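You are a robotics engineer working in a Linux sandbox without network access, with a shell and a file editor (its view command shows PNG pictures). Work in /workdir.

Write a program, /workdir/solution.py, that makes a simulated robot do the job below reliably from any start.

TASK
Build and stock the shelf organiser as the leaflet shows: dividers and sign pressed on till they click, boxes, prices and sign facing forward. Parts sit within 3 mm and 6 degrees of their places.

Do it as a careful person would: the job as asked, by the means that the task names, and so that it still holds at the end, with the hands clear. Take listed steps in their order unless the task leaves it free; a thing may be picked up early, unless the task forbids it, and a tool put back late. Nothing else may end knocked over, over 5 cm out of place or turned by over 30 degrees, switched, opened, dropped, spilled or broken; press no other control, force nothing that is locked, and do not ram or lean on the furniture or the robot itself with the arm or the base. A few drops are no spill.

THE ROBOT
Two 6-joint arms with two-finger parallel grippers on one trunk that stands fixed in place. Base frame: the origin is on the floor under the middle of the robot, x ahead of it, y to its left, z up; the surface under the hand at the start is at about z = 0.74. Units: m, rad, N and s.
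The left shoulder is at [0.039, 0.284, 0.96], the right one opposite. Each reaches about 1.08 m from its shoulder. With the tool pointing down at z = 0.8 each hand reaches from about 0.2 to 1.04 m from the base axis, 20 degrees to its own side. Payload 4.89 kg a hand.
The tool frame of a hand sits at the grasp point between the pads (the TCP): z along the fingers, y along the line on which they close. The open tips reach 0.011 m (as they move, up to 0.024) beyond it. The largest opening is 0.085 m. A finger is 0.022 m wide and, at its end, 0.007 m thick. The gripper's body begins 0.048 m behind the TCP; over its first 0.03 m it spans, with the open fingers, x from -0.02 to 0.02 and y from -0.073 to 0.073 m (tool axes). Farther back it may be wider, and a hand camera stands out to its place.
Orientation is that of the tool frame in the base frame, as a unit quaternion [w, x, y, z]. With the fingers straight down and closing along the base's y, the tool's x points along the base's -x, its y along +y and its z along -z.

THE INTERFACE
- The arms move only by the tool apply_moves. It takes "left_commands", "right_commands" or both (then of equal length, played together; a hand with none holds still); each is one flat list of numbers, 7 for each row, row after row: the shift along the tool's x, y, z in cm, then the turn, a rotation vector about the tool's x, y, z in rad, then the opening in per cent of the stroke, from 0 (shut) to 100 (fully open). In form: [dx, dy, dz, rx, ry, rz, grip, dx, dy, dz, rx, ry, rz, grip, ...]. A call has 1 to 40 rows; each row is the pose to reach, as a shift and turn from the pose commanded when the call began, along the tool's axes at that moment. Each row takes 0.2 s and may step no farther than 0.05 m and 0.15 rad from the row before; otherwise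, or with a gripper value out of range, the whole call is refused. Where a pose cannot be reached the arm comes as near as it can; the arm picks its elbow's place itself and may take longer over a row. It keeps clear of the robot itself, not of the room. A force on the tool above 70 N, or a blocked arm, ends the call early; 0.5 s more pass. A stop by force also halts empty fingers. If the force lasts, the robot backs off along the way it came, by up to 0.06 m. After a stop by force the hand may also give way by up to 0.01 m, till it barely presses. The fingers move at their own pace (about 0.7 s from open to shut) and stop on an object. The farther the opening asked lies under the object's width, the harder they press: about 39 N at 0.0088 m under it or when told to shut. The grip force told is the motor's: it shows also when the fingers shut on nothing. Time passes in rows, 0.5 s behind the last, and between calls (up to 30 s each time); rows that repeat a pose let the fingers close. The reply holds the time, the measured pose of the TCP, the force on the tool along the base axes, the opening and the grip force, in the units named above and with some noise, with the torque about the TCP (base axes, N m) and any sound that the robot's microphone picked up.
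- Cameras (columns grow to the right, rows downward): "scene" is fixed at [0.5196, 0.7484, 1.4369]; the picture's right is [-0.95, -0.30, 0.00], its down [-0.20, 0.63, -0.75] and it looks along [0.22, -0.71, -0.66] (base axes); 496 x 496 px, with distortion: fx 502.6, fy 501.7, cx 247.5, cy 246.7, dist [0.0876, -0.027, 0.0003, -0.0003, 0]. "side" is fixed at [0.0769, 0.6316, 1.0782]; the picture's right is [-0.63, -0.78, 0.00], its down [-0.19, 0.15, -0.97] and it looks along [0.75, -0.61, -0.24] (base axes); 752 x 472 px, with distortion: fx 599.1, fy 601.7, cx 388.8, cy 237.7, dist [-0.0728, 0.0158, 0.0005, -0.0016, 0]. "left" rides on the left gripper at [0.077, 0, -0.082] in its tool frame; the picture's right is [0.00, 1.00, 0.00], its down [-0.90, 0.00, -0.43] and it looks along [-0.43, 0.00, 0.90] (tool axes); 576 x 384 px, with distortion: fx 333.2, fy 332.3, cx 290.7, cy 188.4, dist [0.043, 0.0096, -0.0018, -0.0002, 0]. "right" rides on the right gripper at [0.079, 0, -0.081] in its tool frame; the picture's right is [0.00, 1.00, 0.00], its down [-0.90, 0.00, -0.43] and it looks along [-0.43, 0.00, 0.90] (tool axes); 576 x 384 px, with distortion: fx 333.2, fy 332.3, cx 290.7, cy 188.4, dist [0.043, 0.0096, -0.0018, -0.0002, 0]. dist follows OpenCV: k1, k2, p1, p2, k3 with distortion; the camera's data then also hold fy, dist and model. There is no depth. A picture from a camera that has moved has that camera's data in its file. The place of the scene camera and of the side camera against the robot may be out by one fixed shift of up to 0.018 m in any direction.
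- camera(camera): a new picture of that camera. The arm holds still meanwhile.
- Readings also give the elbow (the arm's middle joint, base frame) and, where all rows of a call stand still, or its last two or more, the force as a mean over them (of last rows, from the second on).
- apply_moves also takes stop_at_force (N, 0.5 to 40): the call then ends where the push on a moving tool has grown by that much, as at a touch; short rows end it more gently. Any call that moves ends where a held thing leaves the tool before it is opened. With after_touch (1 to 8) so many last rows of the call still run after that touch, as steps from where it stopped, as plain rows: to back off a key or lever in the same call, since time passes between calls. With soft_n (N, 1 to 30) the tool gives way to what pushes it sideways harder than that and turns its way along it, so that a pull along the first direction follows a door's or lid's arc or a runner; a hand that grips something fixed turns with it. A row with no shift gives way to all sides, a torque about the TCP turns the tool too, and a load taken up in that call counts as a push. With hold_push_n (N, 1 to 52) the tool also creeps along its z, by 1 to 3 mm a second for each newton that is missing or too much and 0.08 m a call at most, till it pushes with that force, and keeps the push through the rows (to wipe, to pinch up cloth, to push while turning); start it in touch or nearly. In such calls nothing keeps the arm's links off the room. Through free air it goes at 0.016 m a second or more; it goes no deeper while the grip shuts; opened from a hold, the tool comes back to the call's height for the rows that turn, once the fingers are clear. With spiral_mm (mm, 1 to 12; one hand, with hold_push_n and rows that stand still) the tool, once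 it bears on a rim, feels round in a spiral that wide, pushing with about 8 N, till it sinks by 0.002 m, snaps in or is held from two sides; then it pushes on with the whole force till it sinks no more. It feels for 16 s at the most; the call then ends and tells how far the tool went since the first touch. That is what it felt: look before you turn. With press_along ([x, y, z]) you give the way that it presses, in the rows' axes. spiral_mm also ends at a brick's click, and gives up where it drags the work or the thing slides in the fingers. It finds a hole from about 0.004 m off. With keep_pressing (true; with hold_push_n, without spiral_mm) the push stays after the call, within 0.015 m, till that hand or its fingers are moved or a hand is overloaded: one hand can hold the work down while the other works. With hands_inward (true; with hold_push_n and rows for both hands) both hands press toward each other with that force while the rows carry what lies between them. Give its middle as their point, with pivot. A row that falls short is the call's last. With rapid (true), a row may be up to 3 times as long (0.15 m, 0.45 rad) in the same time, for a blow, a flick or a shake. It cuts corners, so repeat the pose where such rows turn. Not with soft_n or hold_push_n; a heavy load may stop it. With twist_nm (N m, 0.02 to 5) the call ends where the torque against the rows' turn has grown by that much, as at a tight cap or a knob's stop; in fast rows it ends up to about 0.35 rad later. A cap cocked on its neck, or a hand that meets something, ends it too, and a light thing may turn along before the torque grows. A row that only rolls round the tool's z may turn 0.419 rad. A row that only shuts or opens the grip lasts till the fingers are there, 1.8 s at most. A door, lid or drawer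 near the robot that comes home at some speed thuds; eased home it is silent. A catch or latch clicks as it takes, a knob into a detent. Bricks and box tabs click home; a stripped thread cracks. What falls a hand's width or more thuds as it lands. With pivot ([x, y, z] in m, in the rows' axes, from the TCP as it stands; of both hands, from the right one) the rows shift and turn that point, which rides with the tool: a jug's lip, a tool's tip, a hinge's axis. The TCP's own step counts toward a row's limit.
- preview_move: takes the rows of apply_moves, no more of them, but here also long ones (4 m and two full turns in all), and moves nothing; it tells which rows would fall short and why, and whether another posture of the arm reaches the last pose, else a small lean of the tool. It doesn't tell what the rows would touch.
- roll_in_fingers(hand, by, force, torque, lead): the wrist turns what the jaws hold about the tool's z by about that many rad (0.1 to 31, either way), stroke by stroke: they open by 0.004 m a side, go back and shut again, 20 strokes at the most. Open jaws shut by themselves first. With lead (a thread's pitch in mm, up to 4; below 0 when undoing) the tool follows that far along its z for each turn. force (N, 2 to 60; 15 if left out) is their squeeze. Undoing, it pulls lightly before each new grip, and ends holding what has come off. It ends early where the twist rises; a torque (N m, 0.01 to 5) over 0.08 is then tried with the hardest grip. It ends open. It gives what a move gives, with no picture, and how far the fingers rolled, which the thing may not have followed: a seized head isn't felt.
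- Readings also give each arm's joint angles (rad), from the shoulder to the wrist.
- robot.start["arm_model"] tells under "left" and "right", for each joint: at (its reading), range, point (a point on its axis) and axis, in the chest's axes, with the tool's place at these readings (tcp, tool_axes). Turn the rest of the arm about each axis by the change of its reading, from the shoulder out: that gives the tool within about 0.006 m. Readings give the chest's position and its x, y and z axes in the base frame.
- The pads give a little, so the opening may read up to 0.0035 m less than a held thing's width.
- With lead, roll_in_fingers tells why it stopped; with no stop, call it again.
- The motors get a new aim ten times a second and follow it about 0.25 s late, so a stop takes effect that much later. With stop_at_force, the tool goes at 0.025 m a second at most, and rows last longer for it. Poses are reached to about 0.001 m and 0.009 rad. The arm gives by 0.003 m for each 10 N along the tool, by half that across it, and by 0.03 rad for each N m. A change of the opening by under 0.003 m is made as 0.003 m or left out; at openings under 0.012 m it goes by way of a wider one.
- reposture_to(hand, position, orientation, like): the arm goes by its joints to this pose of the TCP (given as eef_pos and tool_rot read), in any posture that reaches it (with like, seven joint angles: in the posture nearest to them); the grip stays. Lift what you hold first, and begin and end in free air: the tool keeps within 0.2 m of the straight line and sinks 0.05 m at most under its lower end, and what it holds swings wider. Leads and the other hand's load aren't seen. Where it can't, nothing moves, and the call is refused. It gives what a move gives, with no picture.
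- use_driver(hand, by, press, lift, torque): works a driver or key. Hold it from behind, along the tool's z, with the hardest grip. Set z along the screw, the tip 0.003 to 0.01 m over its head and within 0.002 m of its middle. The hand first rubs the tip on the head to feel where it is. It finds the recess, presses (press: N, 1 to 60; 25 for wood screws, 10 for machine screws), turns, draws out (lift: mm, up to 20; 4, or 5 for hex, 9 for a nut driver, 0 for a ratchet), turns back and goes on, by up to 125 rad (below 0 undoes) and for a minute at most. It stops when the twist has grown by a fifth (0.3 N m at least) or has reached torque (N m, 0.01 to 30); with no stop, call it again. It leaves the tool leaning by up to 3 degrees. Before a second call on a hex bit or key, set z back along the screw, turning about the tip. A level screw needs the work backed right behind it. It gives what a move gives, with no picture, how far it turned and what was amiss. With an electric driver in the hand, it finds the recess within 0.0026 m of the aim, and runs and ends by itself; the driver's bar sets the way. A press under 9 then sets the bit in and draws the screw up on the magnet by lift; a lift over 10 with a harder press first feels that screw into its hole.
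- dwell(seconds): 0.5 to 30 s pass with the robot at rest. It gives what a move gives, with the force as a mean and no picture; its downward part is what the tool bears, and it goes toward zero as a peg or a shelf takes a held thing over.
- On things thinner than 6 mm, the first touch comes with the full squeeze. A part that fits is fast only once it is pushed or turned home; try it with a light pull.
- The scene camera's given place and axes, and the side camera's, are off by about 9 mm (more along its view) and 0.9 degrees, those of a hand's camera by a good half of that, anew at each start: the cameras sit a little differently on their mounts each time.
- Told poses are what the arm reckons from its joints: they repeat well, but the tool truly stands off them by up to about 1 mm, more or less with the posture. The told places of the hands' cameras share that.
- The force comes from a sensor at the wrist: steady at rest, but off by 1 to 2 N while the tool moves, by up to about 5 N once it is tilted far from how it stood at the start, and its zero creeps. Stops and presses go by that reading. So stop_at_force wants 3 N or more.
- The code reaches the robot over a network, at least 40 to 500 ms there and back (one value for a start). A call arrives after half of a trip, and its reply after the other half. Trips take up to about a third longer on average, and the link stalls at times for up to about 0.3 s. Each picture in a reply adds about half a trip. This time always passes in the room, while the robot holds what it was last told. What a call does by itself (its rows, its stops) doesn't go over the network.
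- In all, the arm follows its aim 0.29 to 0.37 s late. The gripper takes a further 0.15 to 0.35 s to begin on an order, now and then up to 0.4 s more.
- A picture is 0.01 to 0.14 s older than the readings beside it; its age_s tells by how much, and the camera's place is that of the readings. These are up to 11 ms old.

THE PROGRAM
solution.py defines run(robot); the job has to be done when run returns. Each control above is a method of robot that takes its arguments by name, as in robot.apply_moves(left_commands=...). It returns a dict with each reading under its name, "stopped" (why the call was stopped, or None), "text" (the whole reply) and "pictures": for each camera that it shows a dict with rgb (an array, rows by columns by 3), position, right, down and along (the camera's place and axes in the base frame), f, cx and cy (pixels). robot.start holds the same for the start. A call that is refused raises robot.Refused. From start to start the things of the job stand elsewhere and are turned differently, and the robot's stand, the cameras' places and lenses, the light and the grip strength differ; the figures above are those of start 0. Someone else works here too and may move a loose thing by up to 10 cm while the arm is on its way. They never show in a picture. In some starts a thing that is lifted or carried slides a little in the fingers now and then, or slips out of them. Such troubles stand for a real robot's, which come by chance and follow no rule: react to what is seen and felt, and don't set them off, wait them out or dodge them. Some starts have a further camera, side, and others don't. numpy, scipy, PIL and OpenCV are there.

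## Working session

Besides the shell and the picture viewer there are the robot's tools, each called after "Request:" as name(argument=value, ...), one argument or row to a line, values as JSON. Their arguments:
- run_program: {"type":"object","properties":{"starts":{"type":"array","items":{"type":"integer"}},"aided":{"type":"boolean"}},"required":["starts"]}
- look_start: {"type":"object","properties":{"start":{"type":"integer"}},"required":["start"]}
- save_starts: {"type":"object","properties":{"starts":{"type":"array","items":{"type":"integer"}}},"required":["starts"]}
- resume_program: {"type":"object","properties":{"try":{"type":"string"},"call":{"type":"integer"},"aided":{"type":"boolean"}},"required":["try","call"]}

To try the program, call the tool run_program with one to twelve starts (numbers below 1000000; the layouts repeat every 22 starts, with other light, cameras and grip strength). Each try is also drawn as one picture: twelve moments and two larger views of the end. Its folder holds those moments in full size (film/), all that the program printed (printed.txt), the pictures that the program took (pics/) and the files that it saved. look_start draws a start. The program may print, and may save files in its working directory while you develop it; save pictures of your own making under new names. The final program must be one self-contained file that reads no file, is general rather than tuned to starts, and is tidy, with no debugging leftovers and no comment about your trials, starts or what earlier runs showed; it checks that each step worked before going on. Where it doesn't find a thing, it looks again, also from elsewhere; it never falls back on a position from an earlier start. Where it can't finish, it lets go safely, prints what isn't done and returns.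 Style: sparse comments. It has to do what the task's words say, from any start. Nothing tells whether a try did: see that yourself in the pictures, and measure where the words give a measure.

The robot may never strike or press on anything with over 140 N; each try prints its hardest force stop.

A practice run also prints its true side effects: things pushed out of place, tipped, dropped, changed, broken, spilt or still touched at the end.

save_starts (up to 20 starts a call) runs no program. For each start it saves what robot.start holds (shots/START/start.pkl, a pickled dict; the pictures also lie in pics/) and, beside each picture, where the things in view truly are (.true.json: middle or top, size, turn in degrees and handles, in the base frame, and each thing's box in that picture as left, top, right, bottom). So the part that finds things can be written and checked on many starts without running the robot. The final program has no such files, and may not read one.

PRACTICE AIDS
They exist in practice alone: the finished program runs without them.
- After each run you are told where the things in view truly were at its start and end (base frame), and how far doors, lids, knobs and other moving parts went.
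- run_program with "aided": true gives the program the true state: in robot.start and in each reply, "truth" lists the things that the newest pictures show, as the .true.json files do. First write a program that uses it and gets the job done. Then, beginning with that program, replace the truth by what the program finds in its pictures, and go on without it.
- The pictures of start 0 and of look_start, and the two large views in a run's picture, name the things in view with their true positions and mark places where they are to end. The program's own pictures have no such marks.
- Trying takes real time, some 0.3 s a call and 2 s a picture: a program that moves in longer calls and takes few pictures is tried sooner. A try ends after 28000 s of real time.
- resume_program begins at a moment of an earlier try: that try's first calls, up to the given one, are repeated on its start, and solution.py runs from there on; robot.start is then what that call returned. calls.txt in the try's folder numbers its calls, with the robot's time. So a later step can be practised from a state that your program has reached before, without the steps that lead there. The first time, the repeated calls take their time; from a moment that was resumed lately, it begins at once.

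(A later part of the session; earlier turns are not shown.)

```bash
cd /workdir; cat src/a_core.py src/b_shapes.py
```

```text
"""Builds and stocks the shelf organiser with two arms and their hand cameras."""
import copy
import itertools
from collections import namedtuple
from contextlib import suppress
from functools import cached_property

import cv2
import numpy as np
from scipy.spatial.transform import Rotation

MM = 0.001
TABLE = 0.74
X, Y, Z = np.eye(3)
rad = np.radians
norm = np.linalg.norm


class Trouble(Exception):
    """A step did not work."""


class Blocked(Trouble):
    """There is no free way; nothing has moved."""


# ---------------------------------------------------------------- poses

def frame(rotation=np.eye(3), position=(0, 0, 0)):
    pose = np.eye(4)
    pose[:3, :3], pose[:3, 3] = rotation, position
    return pose


def turn(vector):
    return Rotation.from_rotvec(vector).as_matrix()


def spin(axis, degrees):
    return frame(turn(axis * rad(degrees)))


def shift(*vector):
    return frame(position=np.ravel(vector))


def inv(pose):
    return frame(pose[:3, :3].T, -pose[:3, :3].T @ pose[:3, 3])


def apply(pose, points):
    return np.asarray(points) @ pose[:3, :3].T + pose[:3, 3]


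def rotvec(rotation):
    return Rotation.from_matrix(rotation).as_rotvec()


def on_table(x, y, yaw):
    return frame(turn(Z * yaw), (x, y, TABLE))


def apart(a, b):
    return norm(a[:3, 3] - b[:3, 3]), norm(rotvec(a[:3, :3].T @ b[:3, :3]))


def line(a, b, step, turn_step=0.1):
    distance, angle = apart(a, b)
    count = max(1, int(np.ceil(max(distance / step, angle / turn_step))))
    vector = rotvec(a[:3, :3].T @ b[:3, :3])
    return [frame(a[:3, :3] @ turn(vector * f), a[:3, 3] + f * (b[:3, 3] - a[:3, 3]))
            for f in np.arange(1, count + 1) / count]


DOWN = frame(np.diag([-1.0, 1.0, -1.0]))


# ---------------------------------------------------------------- arm

SHOULDER = np.array([0.06, 0.42, 0.96])
UPPER_ARM, FOREARM, SIDESTEP, WRIST, HAND = 0.425, 0.392, 0.134, 0.1, 0.242
MIRROR = np.diag([1.0, -1.0, 1.0, 1.0])
STROKE = 0.085


def mirrored(side, poses):
    return poses if side == "left" else MIRROR @ poses @ MIRROR


def dot(a, b):
    return (a * b).sum(-1)


def inverse_kinematics(side, poses):
    """Heading, shoulder, elbow, wrist pitch, wrist lean and roll for each pose; and the stretch."""
    poses = mirrored(side, np.asarray(poses))
    tool = poses[..., :3, 2]
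    centre = poses[..., :3, 3] - HAND * tool - SHOULDER
    radius = np.maximum(np.hypot(centre[..., 0], centre[..., 1]), 0.14)
    heading = np.arctan2(centre[..., 1], centre[..., 0]) + np.arcsin(SIDESTEP / radius)
    ahead = np.stack([np.cos(heading), np.sin(heading), 0 * heading], -1)
    lean = np.arcsin(np.clip(dot(tool, np.cross(Z, ahead)), -1, 1))
    pitch = np.arctan2(-dot(tool, ahead), -tool[..., 2])
    link = np.cos(pitch)[..., None] * ahead - np.sin(pitch)[..., None] * Z
    out, up = dot(centre - WRIST * link, ahead), centre[..., 2] - WRIST * link[..., 2]
    stretch = np.hypot(out, up)
    elbow = np.arccos(np.clip((stretch ** 2 - UPPER_ARM ** 2 - FOREARM ** 2)
                              / (2 * UPPER_ARM * FOREARM), -1, 1))
    shoulder = np.arctan2(out, up) - np.arctan2(FOREARM * np.sin(elbow),
                                                UPPER_ARM + FOREARM * np.cos(elbow))
    roll = np.arctan2(dot(np.cross(link, poses[..., :3, 0]), tool), -dot(link, poses[..., :3, 0]))
    return np.stack([heading, shoulder, elbow, pitch, lean, roll], -1), stretch


def forward_kinematics(side, joints):
    """Tool poses, and the elbow's and the wrist's centres."""
    heading, shoulder, elbow, pitch, lean, roll = np.moveaxis(joints[..., None], -2, 0)
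    ahead = np.cos(heading) * X + np.sin(heading) * Y
    across = np.cross(Z, ahead)
    knee = SHOULDER + UPPER_ARM * (np.sin(shoulder) * ahead + np.cos(shoulder) * Z)
    wrist = knee + FOREARM * (np.sin(shoulder + elbow) * ahead + np.cos(shoulder + elbow) * Z)
    link = np.cos(pitch) * ahead - np.sin(pitch) * Z
    tool = -np.cos(lean) * (np.sin(pitch) * ahead + np.cos(pitch) * Z) + np.sin(lean) * across
    first = -np.cos(roll) * link + np.sin(roll) * np.cross(tool, link)
    bend = wrist - SIDESTEP * across
    poses = np.zeros(joints.shape[:-1] + (4, 4))
    poses[..., :3, :] = np.stack([first, np.cross(tool, first), tool,
                                  bend + WRIST * link + HAND * tool], -1)
    poses[..., 3, 3] = 1
    centres = np.stack([knee, wrist, bend, bend + WRIST * link], -2)
    return mirrored(side, poses), centres * (1, 1 if side == "left" else -1, 1)


def reachable(joints, stretch, limit=0.812):
    return ((stretch < limit) & (stretch > 0.25) & (abs(joints[..., 5]) < 2.95)
            & (abs(joints[..., 4]) < 1.15) & (joints[..., 3] < 1.15) & (joints[..., 3] > -1.5))


def fingertip(gap):
    """How far the fingertips reach beyond the TCP."""
    return 0.0245 - 0.0135 * (max(gap, 0.0) / STROKE) ** 2.5


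class Arm:
    def __init__(self, robot, side):
        self.robot, self.side = robot, side
        self.opening = STROKE
        self.held = self.hold = self.grasp = self.source = None
        self.mount, self.tint = np.eye(4), None
        self.heard, self.hindered = "", False
        self.read(robot.start)

    def read(self, reply):
        w, x, y, z = reply[self.side + "_tool_rot"]
        self.pose = frame(Rotation.from_quat([x, y, z, w]).as_matrix(), reply[self.side + "_eef_pos"])
        self.gap = reply[self.side + "_finger_gap"]
        self.heard += reply.get("heard") or ""
        self.hindered |= "meet the other arm" in reply["text"]

    def feel(self, stopped=None):
        """Keeps track of the held part."""
        if self.held:
            self.held.pose = self.pose @ self.hold
            if "left the tool" in (stopped or "") or self.gap < self.grasp.width - 3 * MM:
                part, self.held = self.held, None
                part.forget()
                raise Trouble(f"the {part} slipped out of the fingers")

    @property
    def joints(self):
        return inverse_kinematics(self.side, self.pose)[0]

    def play(self, poses, rest=0, **options):
        """Runs through the poses; tells why the arm stopped early, if it did."""
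        poses = list(poses) + [poses[-1]] * rest
        while poses:
            rows, origin = [], inv(self.pose)
            poses[:1] = line(self.pose, poses[0], 0.048, 0.145)
            while poses and len(rows) < 40:
                step = origin @ poses.pop(0)
                vector = rotvec(step[:3, :3])
                rows.append([*(100 * step[:3, 3]), *vector, 100 * self.opening / STROKE])
                if norm(vector) > 2.6:
                    break
            commands = {self.side + "_commands": np.round(rows, 5).ravel().tolist()}
            reply = self.robot.apply_moves(**commands, **options)
            self.read(reply)
            self.feel(reply["stopped"])
            if reply["stopped"]:
                return reply["stopped"]
        return None

    def slide(self, goal, step=0.02, rest=0, **options):
        return self.play(line(self.pose, goal, step), rest, **options)

    def grip(self, opening):
        self.opening = float(np.clip(opening, 0, STROKE))
        self.play([self.pose], rest=1)

    def settle(self, goal):
        """Takes out what is left between the measured pose and the goal."""
        for _ in range(3):
            distance, angle = apart(self.pose, goal)
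            if distance < 0.3 * MM and angle < 0.003:
                break
            self.slide(goal, step=0.01, rest=1)

    def press(self, force, rows=6, **options):
        """Pushes straight down with the force."""
        return self.play([self.pose] * rows, hold_push_n=force, press_along=(-self.pose[2, :3]).tolist(), **options)

    def follow(self, waypoints, rest=2):
        """Moves through joint waypoints, slowing down at each; the last stretch starts from a fresh reading."""
        stretches = []
        for start, end in zip(waypoints, waypoints[1:]):
            poses = forward_kinematics(self.side, np.linspace(start, end, 80))[0]
            turns = Rotation.from_matrix(poses[:-1, :3, :3].transpose(0, 2, 1) @ poses[1:, :3, :3])
            pace = np.maximum(norm(np.diff(poses[:, :3, 3], axis=0), axis=1) / 0.042, turns.magnitude() / 0.135)
            elapsed = np.r_[0, np.cumsum(pace + 1e-9)]
            weights = np.r_[0.4, np.ones(int(np.ceil(elapsed[-1]))), 0.3]
            shares = np.interp(np.cumsum(weights) / weights.sum() * elapsed[-1], elapsed, np.linspace(0, 1, 80))
            stretches.append(list(forward_kinematics(self.side, start + shares[:, None] * (end - start))[0]))
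        return len(stretches) > 1 and self.play(sum(stretches[:-1], [])) or self.play(stretches[-1], rest)


CAMERA = frame(np.array([[0, 1, 0], [-0.9026, 0, -0.4305], [-0.4305, 0, 0.9026]]).T, (0.078, 0, -0.0815))
CAMERA[:3, :3] = Rotation.from_matrix(CAMERA[:3, :3]).as_matrix()


def looking_at(target, azimuth, elevation, distance, roll=0):
    """The tool pose whose camera looks at the target; angles in degrees."""
    camera = spin(Z, azimuth) @ spin(Y, elevation - 90) @ frame(np.array([Y, X, -Z]).T) @ spin(Z, roll)
    return shift(target) @ camera @ shift(0, 0, -distance) @ inv(CAMERA)


# ---------------------------------------------------------------- shapes

TAN, WOOD, ORANGE, PINK, RED, TEAL, WHITE, DARK = (1 << k for k in range(8))
LANES = {PINK: -85, TEAL: 0, ORANGE: 85}
CLEAR = WHITE | DARK
COLOUR_NAMES = {PINK: "pink", TEAL: "teal", ORANGE: "orange"}
CORNERS = np.array(list(itertools.product((-1, 1), repeat=3)))
UPRIGHT, OVERTURNED = np.eye(4), spin(X, 180)
ON_FACE = [spin(X, 90), spin(X, -90)]
ON_SIDE = [spin(Y, 90), spin(Y, -90)]


class Solid(namedtuple("Solid", "centre axes half")):
    """A set of oriented blocks."""

    @staticmethod
    def of(blocks):
        limits = np.sort(np.reshape(blocks, (-1, 3, 2)) * MM)
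        return Solid(limits.mean(2), np.tile(np.eye(3), (len(limits), 1, 1)), np.diff(limits)[..., 0] / 2)

    @staticmethod
    def join(solids):
        return Solid(*(np.concatenate(field) for field in zip(Solid.of([]), *solids)))

    def at(self, pose):
        return Solid(apply(pose, self.centre), pose[:3, :3] @ self.axes, self.half)

    def grown(self, margin):
        return Solid(self.centre, self.axes, self.half + margin)

    def only(self, chosen):
        return Solid(*(field[chosen] for field in self))

    def corners(self):
        return self.centre[:, None] + (CORNERS * self.half[:, None]) @ self.axes.transpose(0, 2, 1)

    def local(self, points):
        return (points - self.centre[:, None]) @ self.axes

    def distance(self, points):
        """From each block to each point."""
        return norm(np.maximum(abs(self.local(points)) - self.half[:, None], 0), axis=2)

    def hides(self, points, eye):
        middle = points.mean(0)
        sight = np.linspace(middle, eye, 12)
        slack = norm(points - middle, axis=1).max() + norm(eye - middle) / 20
        near = self.only(self.distance(sight).min(1) < slack)
        start, half = near.local(points), near.half[:, None]
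        way = near.local(eye[None]) - start + 1e-12
        a, b = (-half - start) / way, (half - start) / way
        enter, leave = np.minimum(a, b).max(2), np.maximum(a, b).min(2)
        return ((enter < leave) & (leave > 0) & (leave < 1)).any(0)


NOTHING = Solid.of([])


def both(x0, x1, *rest):
    return [(x0, x1, *rest), (-x1, -x0, *rest)]


def edge_samples(solid, spacing):
    """Points on the blocks' edges, each with its edge's direction and the corner that it is on."""
    samples = []
    for centre, _, half in zip(*solid):
        for axis in np.flatnonzero(half):
            way, count = np.eye(3)[axis], max(2, round(2 * half[axis] / spacing))
            for corner in np.unique(np.where(half > 0, CORNERS, 1) * (1 - way), axis=0):
                samples += [(centre + (corner + f * way) * half, way, corner)
                            for f in (2 * np.arange(count) + 1) / count - 1]
    return np.reshape(samples, (-1, 3, 3))


def lattice(centre, half, spacing):
    counts = np.maximum(np.round(2 * half / spacing), 1)
    return centre + half * np.array(list(itertools.product(*((2 * np.arange(n) + 1) / n - 1 for n in counts))))


class Shape:
    """Blocks (x0, x1, y0, y1, z0, z1) in mm, z up from the foot and the front toward -y.

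    Marks are (rectangle, colour) that tell the front; colour None is any but the part's own.
    Lines and studs are further rectangles that show. Bevelled edges show only as a silhouette.
    A half turn about one of the axes leaves the shape as it is, but for its marks.
    """

    def __init__(self, name, blocks, rests=(UPRIGHT,), marks=(), lines=(), studs=(), bevelled=False, axes=(Z,)):
        self.name, self.rests = name, rests
        self.solid = Solid.of(blocks)
        self.vertices = self.solid.corners().reshape(-1, 3)
        low, high = self.vertices.min(0), self.vertices.max(0)
        self.centre, self.size = (low + high) / 2, high - low
        self.radius = norm(self.size) / 2
        self.hull = Solid.of(np.c_[low, high] / MM)
        self.flips = [UPRIGHT] + [shift(self.centre) @ spin(axis, 180) @ shift(-self.centre) for axis in axes]
        self.alike = self.flips[:1] if marks else self.flips
        spacing = max(2 * MM, self.radius / 30)
        edges = edge_samples(self.solid, spacing)
        filled = sum((self.solid.distance(edges[:, 0] + 0.3 * MM * corner) == 0).any(0) * 1 for corner in CORNERS)
        edges = np.r_[edges[filled == 2], edge_samples(Solid.of(list(studs)), spacing)]
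        edges[:, 2] *= bevelled
        drawn = edge_samples(Solid.of(list(lines)), spacing) * [[1], [1], [0]]
        self.edges, self.ways, self.rims = np.r_[edges, drawn].transpose(1, 0, 2)
        self.skin = np.concatenate([lattice(centre + sign * half * axis, half * (1 - axis), 2.5 * spacing)
                                    for centre, _, half in zip(*self.solid)
                                    for axis in np.eye(3) for sign in (-1, 1)])
        patches = Solid.of([patch for patch, _ in marks])
        self.marks = [(lattice(centre, half, 3 * MM), np.sign(centre - self.centre) * (half == 0), colour)
                      for centre, half, (_, colour) in zip(patches.centre, patches.half, marks)]

    def resting(self, rest, x, y, yaw, floor=TABLE):
        """The pose that has the part's middle over x, y."""
        middle, lowest = apply(rest, self.centre), min(0, apply(rest, self.vertices)[:, 2].min())
        return shift(x, y, floor) @ frame(turn(Z * yaw)) @ shift(-middle[0], -middle[1], -lowest) @ rest


DIVIDER_X = (-127.5, -42.5, 42.5, 127.5)
DECK = 12
STRIPS = [((x - 24.2, x + 24.2, -88.4, -81.0, DECK, DECK), colour) for colour, x in LANES.items()]
STUDS = ([(x - 2.3, x + 2.3, y - 5.7, y + 5.7, 20, 20) for x in DIVIDER_X for y in (-50, 14)]
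         + both(64.3, 75.7, 69.7, 74.3, 20, 20))
POCKETS = [(x, y) for x in (-52, 52) for y in (-45, 0, 45)]
SLOTS = [shift(x * MM, y * MM, 4 * MM) for x, y in POCKETS]
PRICE = (-22, 22, -7, -7, 7, 29)

BASE = Shape("base", [(-145, 145, -90, 90, 1.7, DECK - 1.2)], marks=STRIPS, lines=[s for s, _ in STRIPS],
             studs=STUDS, bevelled=True)
DIVIDER = Shape("divider", [(-50, 50, -10, 10, 0, 13), (-50, 50, -2, 2, 0, 46), *both(49, 52.8, -10, 10, 0, 48),
                            *both(59.2, 63, -10, 10, 0, 48), *both(50, 62, -5, 5, 0, 48)],
                [UPRIGHT, ON_FACE[0], OVERTURNED])
BACK_STOP = Shape("back stop", [(-36.6, 36.6, -2.2, 2.2, 0.6, 84.4)], ON_FACE[:1], bevelled=True, axes=(Z, X, Y))
FRONT_STOP = Shape("front stop", [(-36.6, 36.6, -2.2, 2.2, 0.6, 63.4)], ON_FACE[:1], bevelled=True, axes=(Z, X, Y))
CLIP = Shape("price clip", [(-26, 26, -7, 7, 26, 36), (-26, 26, -7, -3, 0, 36), (-26, 26, 3, 7, 0, 36)],
             [UPRIGHT, *ON_FACE, OVERTURNED, *ON_SIDE], marks=[(PRICE, None)])
BOX = Shape("box", [(-27, 27, -22, 22, 0, 120)], [UPRIGHT, *ON_FACE, *ON_SIDE, OVERTURNED],
            marks=[((-16, 16, 22, 22, 11, 25), None)], axes=(Z, X, Y))
SIGN = Shape("sign", [(-100, 100, -14, 14, 0, 16), *both(78.5, 92, -2.7, 2.7, 0, 127), (-100, 100, -2, 2, 126, 180)],
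             [UPRIGHT, spin(X, 93.7), spin(X, -93.7)], marks=[((-95, 95, -2, -2, 130, 176), RED)])
RACK = Shape("rack", [(-98.5, 98.5, -62, 62, 0, 20)],
             lines=[(x - 38, x + 38, y - 2.9, y + 2.9, 20, 20) for x, y in POCKETS])
LEAFLET = Shape("leaflet", [(-215, 215, 0, 3, 3, 305)], [spin(X, -30.5)])
FOOTPRINTS = {SIGN: Shape("foot", [(-100, 100, -14, 14, 0, 16)]), LEAFLET: Shape("foot", [(-215, 215, 0, 60, 0, 6)])}
STOPS, CLICKING, MOVABLE = (BACK_STOP, FRONT_STOP), (DIVIDER, SIGN), (DIVIDER, CLIP, BOX, SIGN)


class Step:
    """One step of the leaflet: a part's place on the base, and the point above from which it goes there."""

    def __init__(self, shape, colour, place, rise, yaw=0):
        self.shape, self.colour = shape, colour
        self.place, self.rise = shift(np.array(place) * MM) @ spin(Z, yaw), np.array(rise) * MM


STEPS = ([Step(DIVIDER, WHITE, (x, -18, DECK), (0, 0, 18), 90) for x in DIVIDER_X]
         + [Step(BACK_STOP, DARK, (x, 38, DECK), (0, 0, 58)) for x in LANES.values()]
         + [Step(FRONT_STOP, CLEAR, (x, -74, DECK), (0, 0, 58)) for x in LANES.values()]
         + [Step(CLIP, colour, (x, -74, 50), (0, 0, 36)) for colour, x in LANES.items()]
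         + [Step(BOX, colour, (x, 9.2, DECK), (0, -10, 58)) for colour, x in LANES.items()]
         + [Step(BOX, colour, (x, -40.3, DECK), (0, -10, 86)) for colour, x in LANES.items()]
         + [Step(SIGN, DARK | RED, (0, 72, DECK), (0, 8, 18))])
TOLERANCE = 2.7 * MM


class Part:
    """A thing on the table. One that sits on the base or in the rack has that as its carrier, and a place on it."""

    def __init__(self, shape, colour, pose=None):
        self.shape, self.colour, self.pose = shape, colour, pose
        self.carrier = self.place = self.taken_at = None
        self.trail = []
        self.unsure, self.turnings, self.slack = False, 0, 1.8 * MM

    def forget(self):
        """Marks the part as missing. Its trail is where it has been missed since a hand last moved it."""
        if self.pose is not None:
            self.trail.append(self.pose)
            self.pose = self.carrier = None

    def __str__(self):
        return f"{COLOUR_NAMES.get(self.colour, '')} {self.shape.name}".strip()

    def at(self, pose):
        return Part(self.shape, self.colour, pose)

    def sits_at(self, pose, slack):
        offset = inv(pose) @ self.pose
        high = (6 if self.shape in STOPS else 2.8) * MM
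        return norm(offset[:2, 3]) < slack and abs(offset[2, 3]) < high and apart(pose, self.pose)[1] < rad(4)

    @property
    def middle(self):
        return apply(self.pose, self.shape.centre)

    @property
    def solid(self):
        return self.shape.solid.at(self.pose)


def solid_of(parts):
    return Solid.join(part.solid for part in parts)


def fingers(gap):
    inner, tip = gap / 2 / MM, fingertip(gap) / MM
    blocks = [(-11, 11, inner, inner + 7, tip - 38, tip), (-13.5, 13.5, inner + 1, inner + 14, tip - 40, tip - 7),
              (-19, 19, inner, inner + 34, tip - 60, tip - 38), (-19, 19, 0, max(64, inner + 34), -100, tip - 60)]
    return Solid.of(blocks + [(x0, x1, -y1, -y0, z0, z1) for x0, x1, y0, y1, z0, z1 in blocks])


PAD_EDGES = [(11, 11, 49, 49, -24, 6), (11, 11, 43.95, 43.95, -24, 6), (-11, -11, 42.55, 42.55, -8, 7),
             (-8, 8, 42.55, 42.55, 10.9, 10.9), (11, 11, 44.5, 49, -26.5, -26.5), (11, 11, 43.5, 48.5, 7.3, 7.3)]
OPEN_PADS = Shape("pads", [(0,) * 6], lines=PAD_EDGES + [(x0, x1, -y1, -y0, *z) for x0, x1, y0, y1, *z in PAD_EDGES])
HAND_BODY = Solid.of([(-38, 38, -38, 38, -215, -100), (-57, -30, -20, 20, -128, -90), (30, 112, -25, 25, -130, -78)])
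```

```bash
cd /workdir; cat src/d_plan.py
```

```text
# ---------------------------------------------------------------- clearance

def gaps(moving, poses, fixed, reach=0.02):
    """For each pose of the moving solid, its least gap to the fixed one, up to the reach."""
    centres = moving.centre @ poses[:, :3, :3].transpose(0, 2, 1) + poses[:, None, :3, 3]
    distances = fixed.distance(centres.reshape(-1, 3)).reshape((-1,) + centres.shape[:2])
    block, pose, piece = np.nonzero(distances < norm(moving.half, axis=1) + reach)
    a, b = poses[pose, :3, :3] @ moving.axes[piece], fixed.axes[block]
    rows_a, rows_b = a.transpose(0, 2, 1), b.transpose(0, 2, 1)
    axes = np.concatenate([rows_a, rows_b, np.cross(rows_a[:, :, None], rows_b[:, None]).reshape(-1, 9, 3)], 1)
    free = (abs(axes @ (centres[pose, piece] - fixed.centre[block])[..., None])
            - abs(axes @ a) @ moving.half[piece, :, None] - abs(axes @ b) @ fixed.half[block, :, None])[..., 0]
    length = norm(axes, axis=2)
    least = np.full(len(poses), reach)
    np.minimum.at(least, pose, np.where(length > 1e-3, free / np.maximum(length, 1e-3), -1).max(1))
    return least


def hand(gap):
    return Solid.join([fingers(gap), HAND_BODY])


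def limbs(side, joints):
    """Points along the upper arm, the forearm and the wrist."""
    poses, centres = forward_kinematics(side, joints)
    elbow, wrist, bend, flange = np.moveaxis(centres, -2, 0)
    shoulder, inward = mirrored(side, shift(SHOULDER))[:3, 3], bend - wrist
    return np.stack([(shoulder + 2 * elbow) / 3 + inward, elbow + inward, elbow, (2 * elbow + wrist) / 3,
                     (elbow + 2 * wrist) / 3, wrist, (wrist + bend) / 2, bend, flange,
                     flange + 0.06 * poses[..., :3, 2]], -2)


LIMB_RADIUS = np.array([0.085, 0.085, 0.085, 0.065, 0.06, 0.065, 0.06, 0.062, 0.062, 0.055])


def body(side, tool, gap):
    """The hand and the arm as blocks."""
    points = limbs(side, inverse_kinematics(side, tool)[0])
    cubes = Solid(points, np.tile(np.eye(3), (len(points), 1, 1)), LIMB_RADIUS[:, None] * np.full(3, 0.85))
    return Solid.join([hand(gap).at(tool), cubes])


def room(side, joints, moving, fixed):
    """For each posture, the least gap between the fixed solid and the arm with what it moves."""
    points = limbs(side, joints)
    arm = fixed.distance(points.reshape(-1, 3)).min(0).reshape(points.shape[:2]) - LIMB_RADIUS
    walls = 0.85 - abs(points[..., 1])
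    return np.minimum(gaps(moving, forward_kinematics(side, joints)[0], fixed), np.minimum(arm, walls).min(1))


def raised(side, joints, height):
    above, stretch = inverse_kinematics(side, shift(0, 0, height) @ forward_kinematics(side, joints)[0])
    return above if reachable(above, stretch) else joints - height / 0.8 * np.eye(6)[1]


def route(side, start, goal, moving, fixed):
    """Joint waypoints between two postures that keep clear, as low as that allows; or None."""
    ends = forward_kinematics(side, np.array([start, goal]))[0]
    snug = np.minimum(room(side, np.array([start, goal]), moving, fixed), 12 * MM) - 1.5 * MM

    def clear(waypoints):
        joints = np.concatenate([np.linspace(a, b, 3 + int(abs((b - a) * [80, 80, 50, 35, 35, 15]).max()))
                                 for a, b in zip(waypoints, waypoints[1:])])
        poses = forward_kinematics(side, joints)[0]
        away = norm((poses[:, None, :3, 3] - ends[:, :3, 3]) * (1, 1, 0.1), axis=2)
        wanted = np.minimum((snug + 0.2 * away).min(1), 18 * MM)
        return all((room(side, joints[k::4], moving, fixed) >= wanted[k::4]).all() for k in (2, 0, 1, 3) if k < len(joints))

    heights = sorted(itertools.product((0, 0.03, 0.07, 0.12, 0.18, 0.26), repeat=2), key=sum)
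    for first, second in heights:
        waypoints = [start] + [raised(side, start, first)] * (first > 0) + [raised(side, goal, second)] * (second > 0) + [goal]
        if clear(waypoints):
            return waypoints
    chance = np.random.default_rng(0)
    for _ in range(60):
        first, second = (raised(side, end, chance.uniform(0.05, 0.25)) + chance.normal(size=6) * [0.06, 0, 0, 0.1, 0.1, 0.2]
                         for end in (start, goal))
        middle = raised(side, (first + second) / 2, chance.uniform(0, 0.15))
        if clear([start, first, middle, second, goal]):
            return [start, first, middle, second, goal]
    return None


# ---------------------------------------------------------------- grasps

Grasp = namedtuple("Grasp", "pose width opening back cost fitting")
LEANS = (0, 15, -15, 30, -30, 45, -45, 60, -60)


def pinches(shape, axis, up, floor, width, leans=LEANS, cost=0.0, fitting=0, spare=16):
    """Grasps that close along the axis and come from about the way up, with their tips at the floor point.

    Those that lean by less than the fitting angle may set the part in its place.
    """
    width, opening = width * MM, min(STROKE, (width + spare) * MM)
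    for lean, sign in itertools.product(leans, (1, -1)):
        way = -turn(axis * rad(lean)) @ up
        pad = np.array(floor) * MM + up * (11 * abs(np.sin(rad(lean))) + 10 * np.cos(rad(lean))) * MM
        pose = frame(np.array([np.cross(sign * axis, way), sign * axis, way]).T, pad + way * (10 * MM - fingertip(width)))
        back = next((d for d in (0.06, 0.07, 0.08) if gaps(fingers(opening).grown(np.array([0, 0.01, 0])),
                                                           pose[None] @ shift(0, 0, -d), shape.solid)[0] > 0.018), 0.09)
        grasp = Grasp(pose, width, opening, back, cost + (lean / 50) ** 2, abs(lean) < fitting)
        if (gaps(hand(opening), approach(pose, grasp), shape.solid).min() > 1.5 * MM
                and gaps(HAND_BODY, pose[None], shape.solid)[0] > 6 * MM
                and gaps(fingers(width + MM), pose[None], shape.solid)[0] > 0):
            yield grasp


def approach(tool, grasp):
    return np.array([tool @ shift(0, 0, -f * grasp.back) for f in np.linspace(0, 1, 5)])


def stop_grasps(shape):
    top = 2 * shape.centre[2] / MM
    grasps = list(pinches(shape, Y, Z, (0, 0, top - 27), 5, fitting=50))
    for sign in (1, -1):
        grasps += pinches(shape, Y, sign * X, (sign * 15, 0, top - 14), 5, cost=2, fitting=90)
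        grasps += pinches(shape, X, sign * Y, (0, -sign * 1.8, top - 20), 74, LEANS[:7], cost=2, fitting=90)
        if top < 75:
            grasps += pinches(shape, Z, sign * Y, (0, -sign * 1.8, top / 2), top, LEANS[:5], cost=2)
    return grasps + [grasp._replace(pose=shape.flips[3] @ grasp.pose, cost=grasp.cost + 5) for grasp in grasps]


def divider_grasps(shape):
    yield from pinches(shape, Y, Z, (0, 0, 17), 4, fitting=50)
    for end in (-56.1, 56.1):
        yield from pinches(shape, X, Z, (end, 0, 22), 14.2, (0,), cost=1)
        for face in (1, -1):
            yield from pinches(shape, X, face * Y, (end, face * 3.5, 34), 14.2, cost=0.5)
    for face in (1, -1):
        yield from pinches(shape, Z, face * Y, (0, -face * 6, 23), 46, cost=0.5)
    yield from pinches(shape, Y, -Z, (0, 0, 20), 20, cost=1)


def clip_grasps(shape):
    yield from pinches(shape, Y, Z, (0, 0, 14), 14, fitting=65)
    yield from pinches(shape, X, Z, (0, 0, 14), 52, cost=0.7, fitting=65)
    for up in (Y, -Y):
        yield from pinches(shape, X, up, (0, -4 * up[1], 22), 52, cost=1)
        yield from pinches(shape, Z, up, (0, -4 * up[1], 18), 36, cost=1)
    yield from pinches(shape, X, -Z, (0, 0, 22), 52, cost=1)


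def box_grasps(shape):
    for axis, width, across in ((X, 54, Y), (Y, 44, X)):
        yield from pinches(shape, axis, Z, (0, 0, 88), width, LEANS[:7], fitting=50, spare=20)
        yield from pinches(shape, axis, Z, (0, 0, 96), width, LEANS[3:7], cost=0.3, fitting=50, spare=16)
        for sign in (1, -1):
            rim = sign * np.cross(axis, Z) * (shape.size @ across / 2 / MM - 10)
            for height in (86, 98):
                yield from pinches(shape, axis, Z, rim + height * Z, width, (sign * 55, sign * 65), cost=0.5, spare=20)
        yield from pinches(shape, axis, -Z, (0, 0, 32), width, (45, -45), cost=1, spare=20)
        for up in (across, -across):
            yield from pinches(shape, axis, up, (*(-10 * up[:2]), 60), width, (0, 30, -30, 55, -55), cost=1, spare=20)


def sign_grasps(shape):
    yield from pinches(shape, Y, Z, (0, 0, 148), 4, fitting=65)
    for side in (-1, 1):
        yield from pinches(shape, Y, Z, (60 * side, 0, 148), 4, cost=1.5)
        for face in (1, -1):
            yield from pinches(shape, X, face * Y, (85.2 * side, -face * 11, 95), 13.5, (0, 20, -20, 35, -35, 50, -50), cost=2)


def stud_grasps(shape):
    for x, y in itertools.product(DIVIDER_X, (-50, 14)):
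        yield from pinches(shape, X, Z, (x, y, DECK + 1.6), 7, (0, 15, -15), spare=14)
        yield from pinches(shape, Y, Z, (x, y, DECK + 1.6), 14, (0, 15, -15), spare=14)


GRASPS = {shape: list(grasps(shape)) for shape, grasps in (
    (DIVIDER, divider_grasps), (BACK_STOP, stop_grasps), (FRONT_STOP, stop_grasps), (CLIP, clip_grasps),
    (BOX, box_grasps), (SIGN, sign_grasps), (BASE, stud_grasps))}


# ---------------------------------------------------------------- planning transfers

SIDES = ("left", "right")
Station = namedtuple("Station", "pose rise drop", defaults=[0.0])
Leg = namedtuple("Leg", "side grasp station")
HOP = 15 * MM * Z


def strain(side, tools):
    """The cost of working at these tool poses; infinite where the arm cannot."""
    joints, stretch = inverse_kinematics(side, tools)
    cost = (np.maximum(stretch - 0.76, 0) / 0.04) ** 2 + 1.5 * (1 + tools[..., 2, 2]) + 0.05 * joints[..., 5] ** 2
    return np.where(reachable(joints, stretch, 0.804), cost, np.inf)


def station_costs(side, grasps, stations):
    """The strain of each grasp at each station."""
    poses, rises, _ = (np.array(field) for field in zip(*stations))
    tools = poses @ np.array([grasp.pose for grasp in grasps])[:, None]
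    lifted, backed = tools.copy(), tools.copy()
    lifted[..., :3, 3] += rises
    backed[..., :3, 3] -= tools[..., :3, 2] * np.array([grasp.back for grasp in grasps])[:, None, None]
    costs = np.max([strain(side, poses) for poses in (tools, lifted, backed)], 0)
    return np.where(tools[..., 2, 2] < -0.3, costs, np.inf)


def leeway(side, grasp, station, fixed):
    """The least gap that the arm leaves while it takes or leaves a part there."""
    tool = shift(0, 0, 2 * MM) @ station.pose @ grasp.pose
    lift = np.array([shift(f * station.rise) @ tool for f in (0, 0.5, 1)])
    return min(room(side, inverse_kinematics(side, poses)[0], hand(gap), fixed).min()
               for poses, gap in ((approach(tool, grasp), grasp.opening), (lift, grasp.width)))


def plan(shape, start, spots, goals, fixed, fitting, shunned=()):
    """The cheapest legs from the start to one of the goals, with new grasps at spots on the way; or None."""
    grasps, stations = GRASPS[shape], [start, *spots, *goals]
    costs = np.array([station_costs(side, grasps, stations) for side in SIDES])
    costs += np.array([grasp.cost for grasp in grasps])[:, None] / 2 + 1.5
    costs += np.array([norm(station.pose[:3, 3] - start.pose[:3, 3]) + 200 * station.drop for station in stations])
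    if fitting:
        costs[:, [not grasp.fitting for grasp in grasps], -len(goals):] = np.inf
    for side, grasp in shunned:
        costs[SIDES.index(side), [other is grasp for other in grasps], 0] += 2
    checked = set()
    while True:
        values = [np.r_[np.full(len(stations) - len(goals), np.inf), np.zeros(len(goals))]]
        for _ in range(4):
            onward = (costs + values[-1]).min(2, keepdims=True)
            values.append(np.minimum(values[-1], (costs + onward).min((0, 1))))
        if np.isinf(values[-1][0]):
            return None
        legs, uses, here = [], [], 0
        for value in values[-2::-1]:
            if here >= len(stations) - len(goals):
                break
            total = costs[:, :, here, None] + costs + value
            arm, grasp, there = np.unravel_index(total.argmin(), total.shape)
            legs.append(Leg(SIDES[arm], grasps[grasp], stations[there]))
            uses += [(arm, grasp, here), (arm, grasp, there)]
            here = there
        fresh = set(uses) - checked
        if not fresh:
            return legs
        for arm, grasp, station in fresh:
            gap = leeway(SIDES[arm], grasps[grasp], stations[station], fixed)
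            costs[arm, grasp, station] += np.inf if gap < 2 * MM else max(0, 1 - gap / (10 * MM))
        checked |= fresh


def free_spots(part, table, fixed, count=24):
    """Stations on the bare table, well spread, with the part upright or about as it rests now."""
    shape = part.shape
    points = np.array([(x, y, 0) for x in np.arange(0.5, 0.94, 0.025) for y in np.arange(-0.65, 0.66, 0.025)])
    points = points[(abs(table.local(points)[0]) < table.half[0] - 0.03)[:, :2].all(1)]
    rests = [rest for rest in shape.rests
             if rest is shape.rests[0] or rest[2, :3] @ part.pose[2, :3] > 0.5 or part.pose[2, 2] < -0.9]
    poses = np.tile([shape.resting(rest, 0, 0, yaw) for rest in rests for yaw in rad(np.arange(0, 360, 30))],
                    (len(points), 1, 1, 1))
    poses[..., :3, 3] += points[:, None]
    free = np.array([gaps(shape.hull, column, fixed, 0.05) for column in poses.swapaxes(0, 1)]).T
    corners = shape.hull.corners()[0] @ poses[..., :3, :3].swapaxes(-1, -2) + poses[..., None, :3, 3]
    inside = table.half[0, :2] - abs(table.local(corners.reshape(-1, 3))[0, :, :2]).reshape(*free.shape, -1, 2)
    usable = (free > 0.016) & (inside.min((2, 3)) > 0.005)
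    merit, spots = (free * usable).mean(1), []
    for _ in range(count):
        best = merit.argmax()
        if merit[best] <= 0:
            break
        spots += [Station(pose, HOP) for pose in poses[best, usable[best]]]
        merit[norm(points - points[best], axis=1) < 0.07] = 0
    return spots
```

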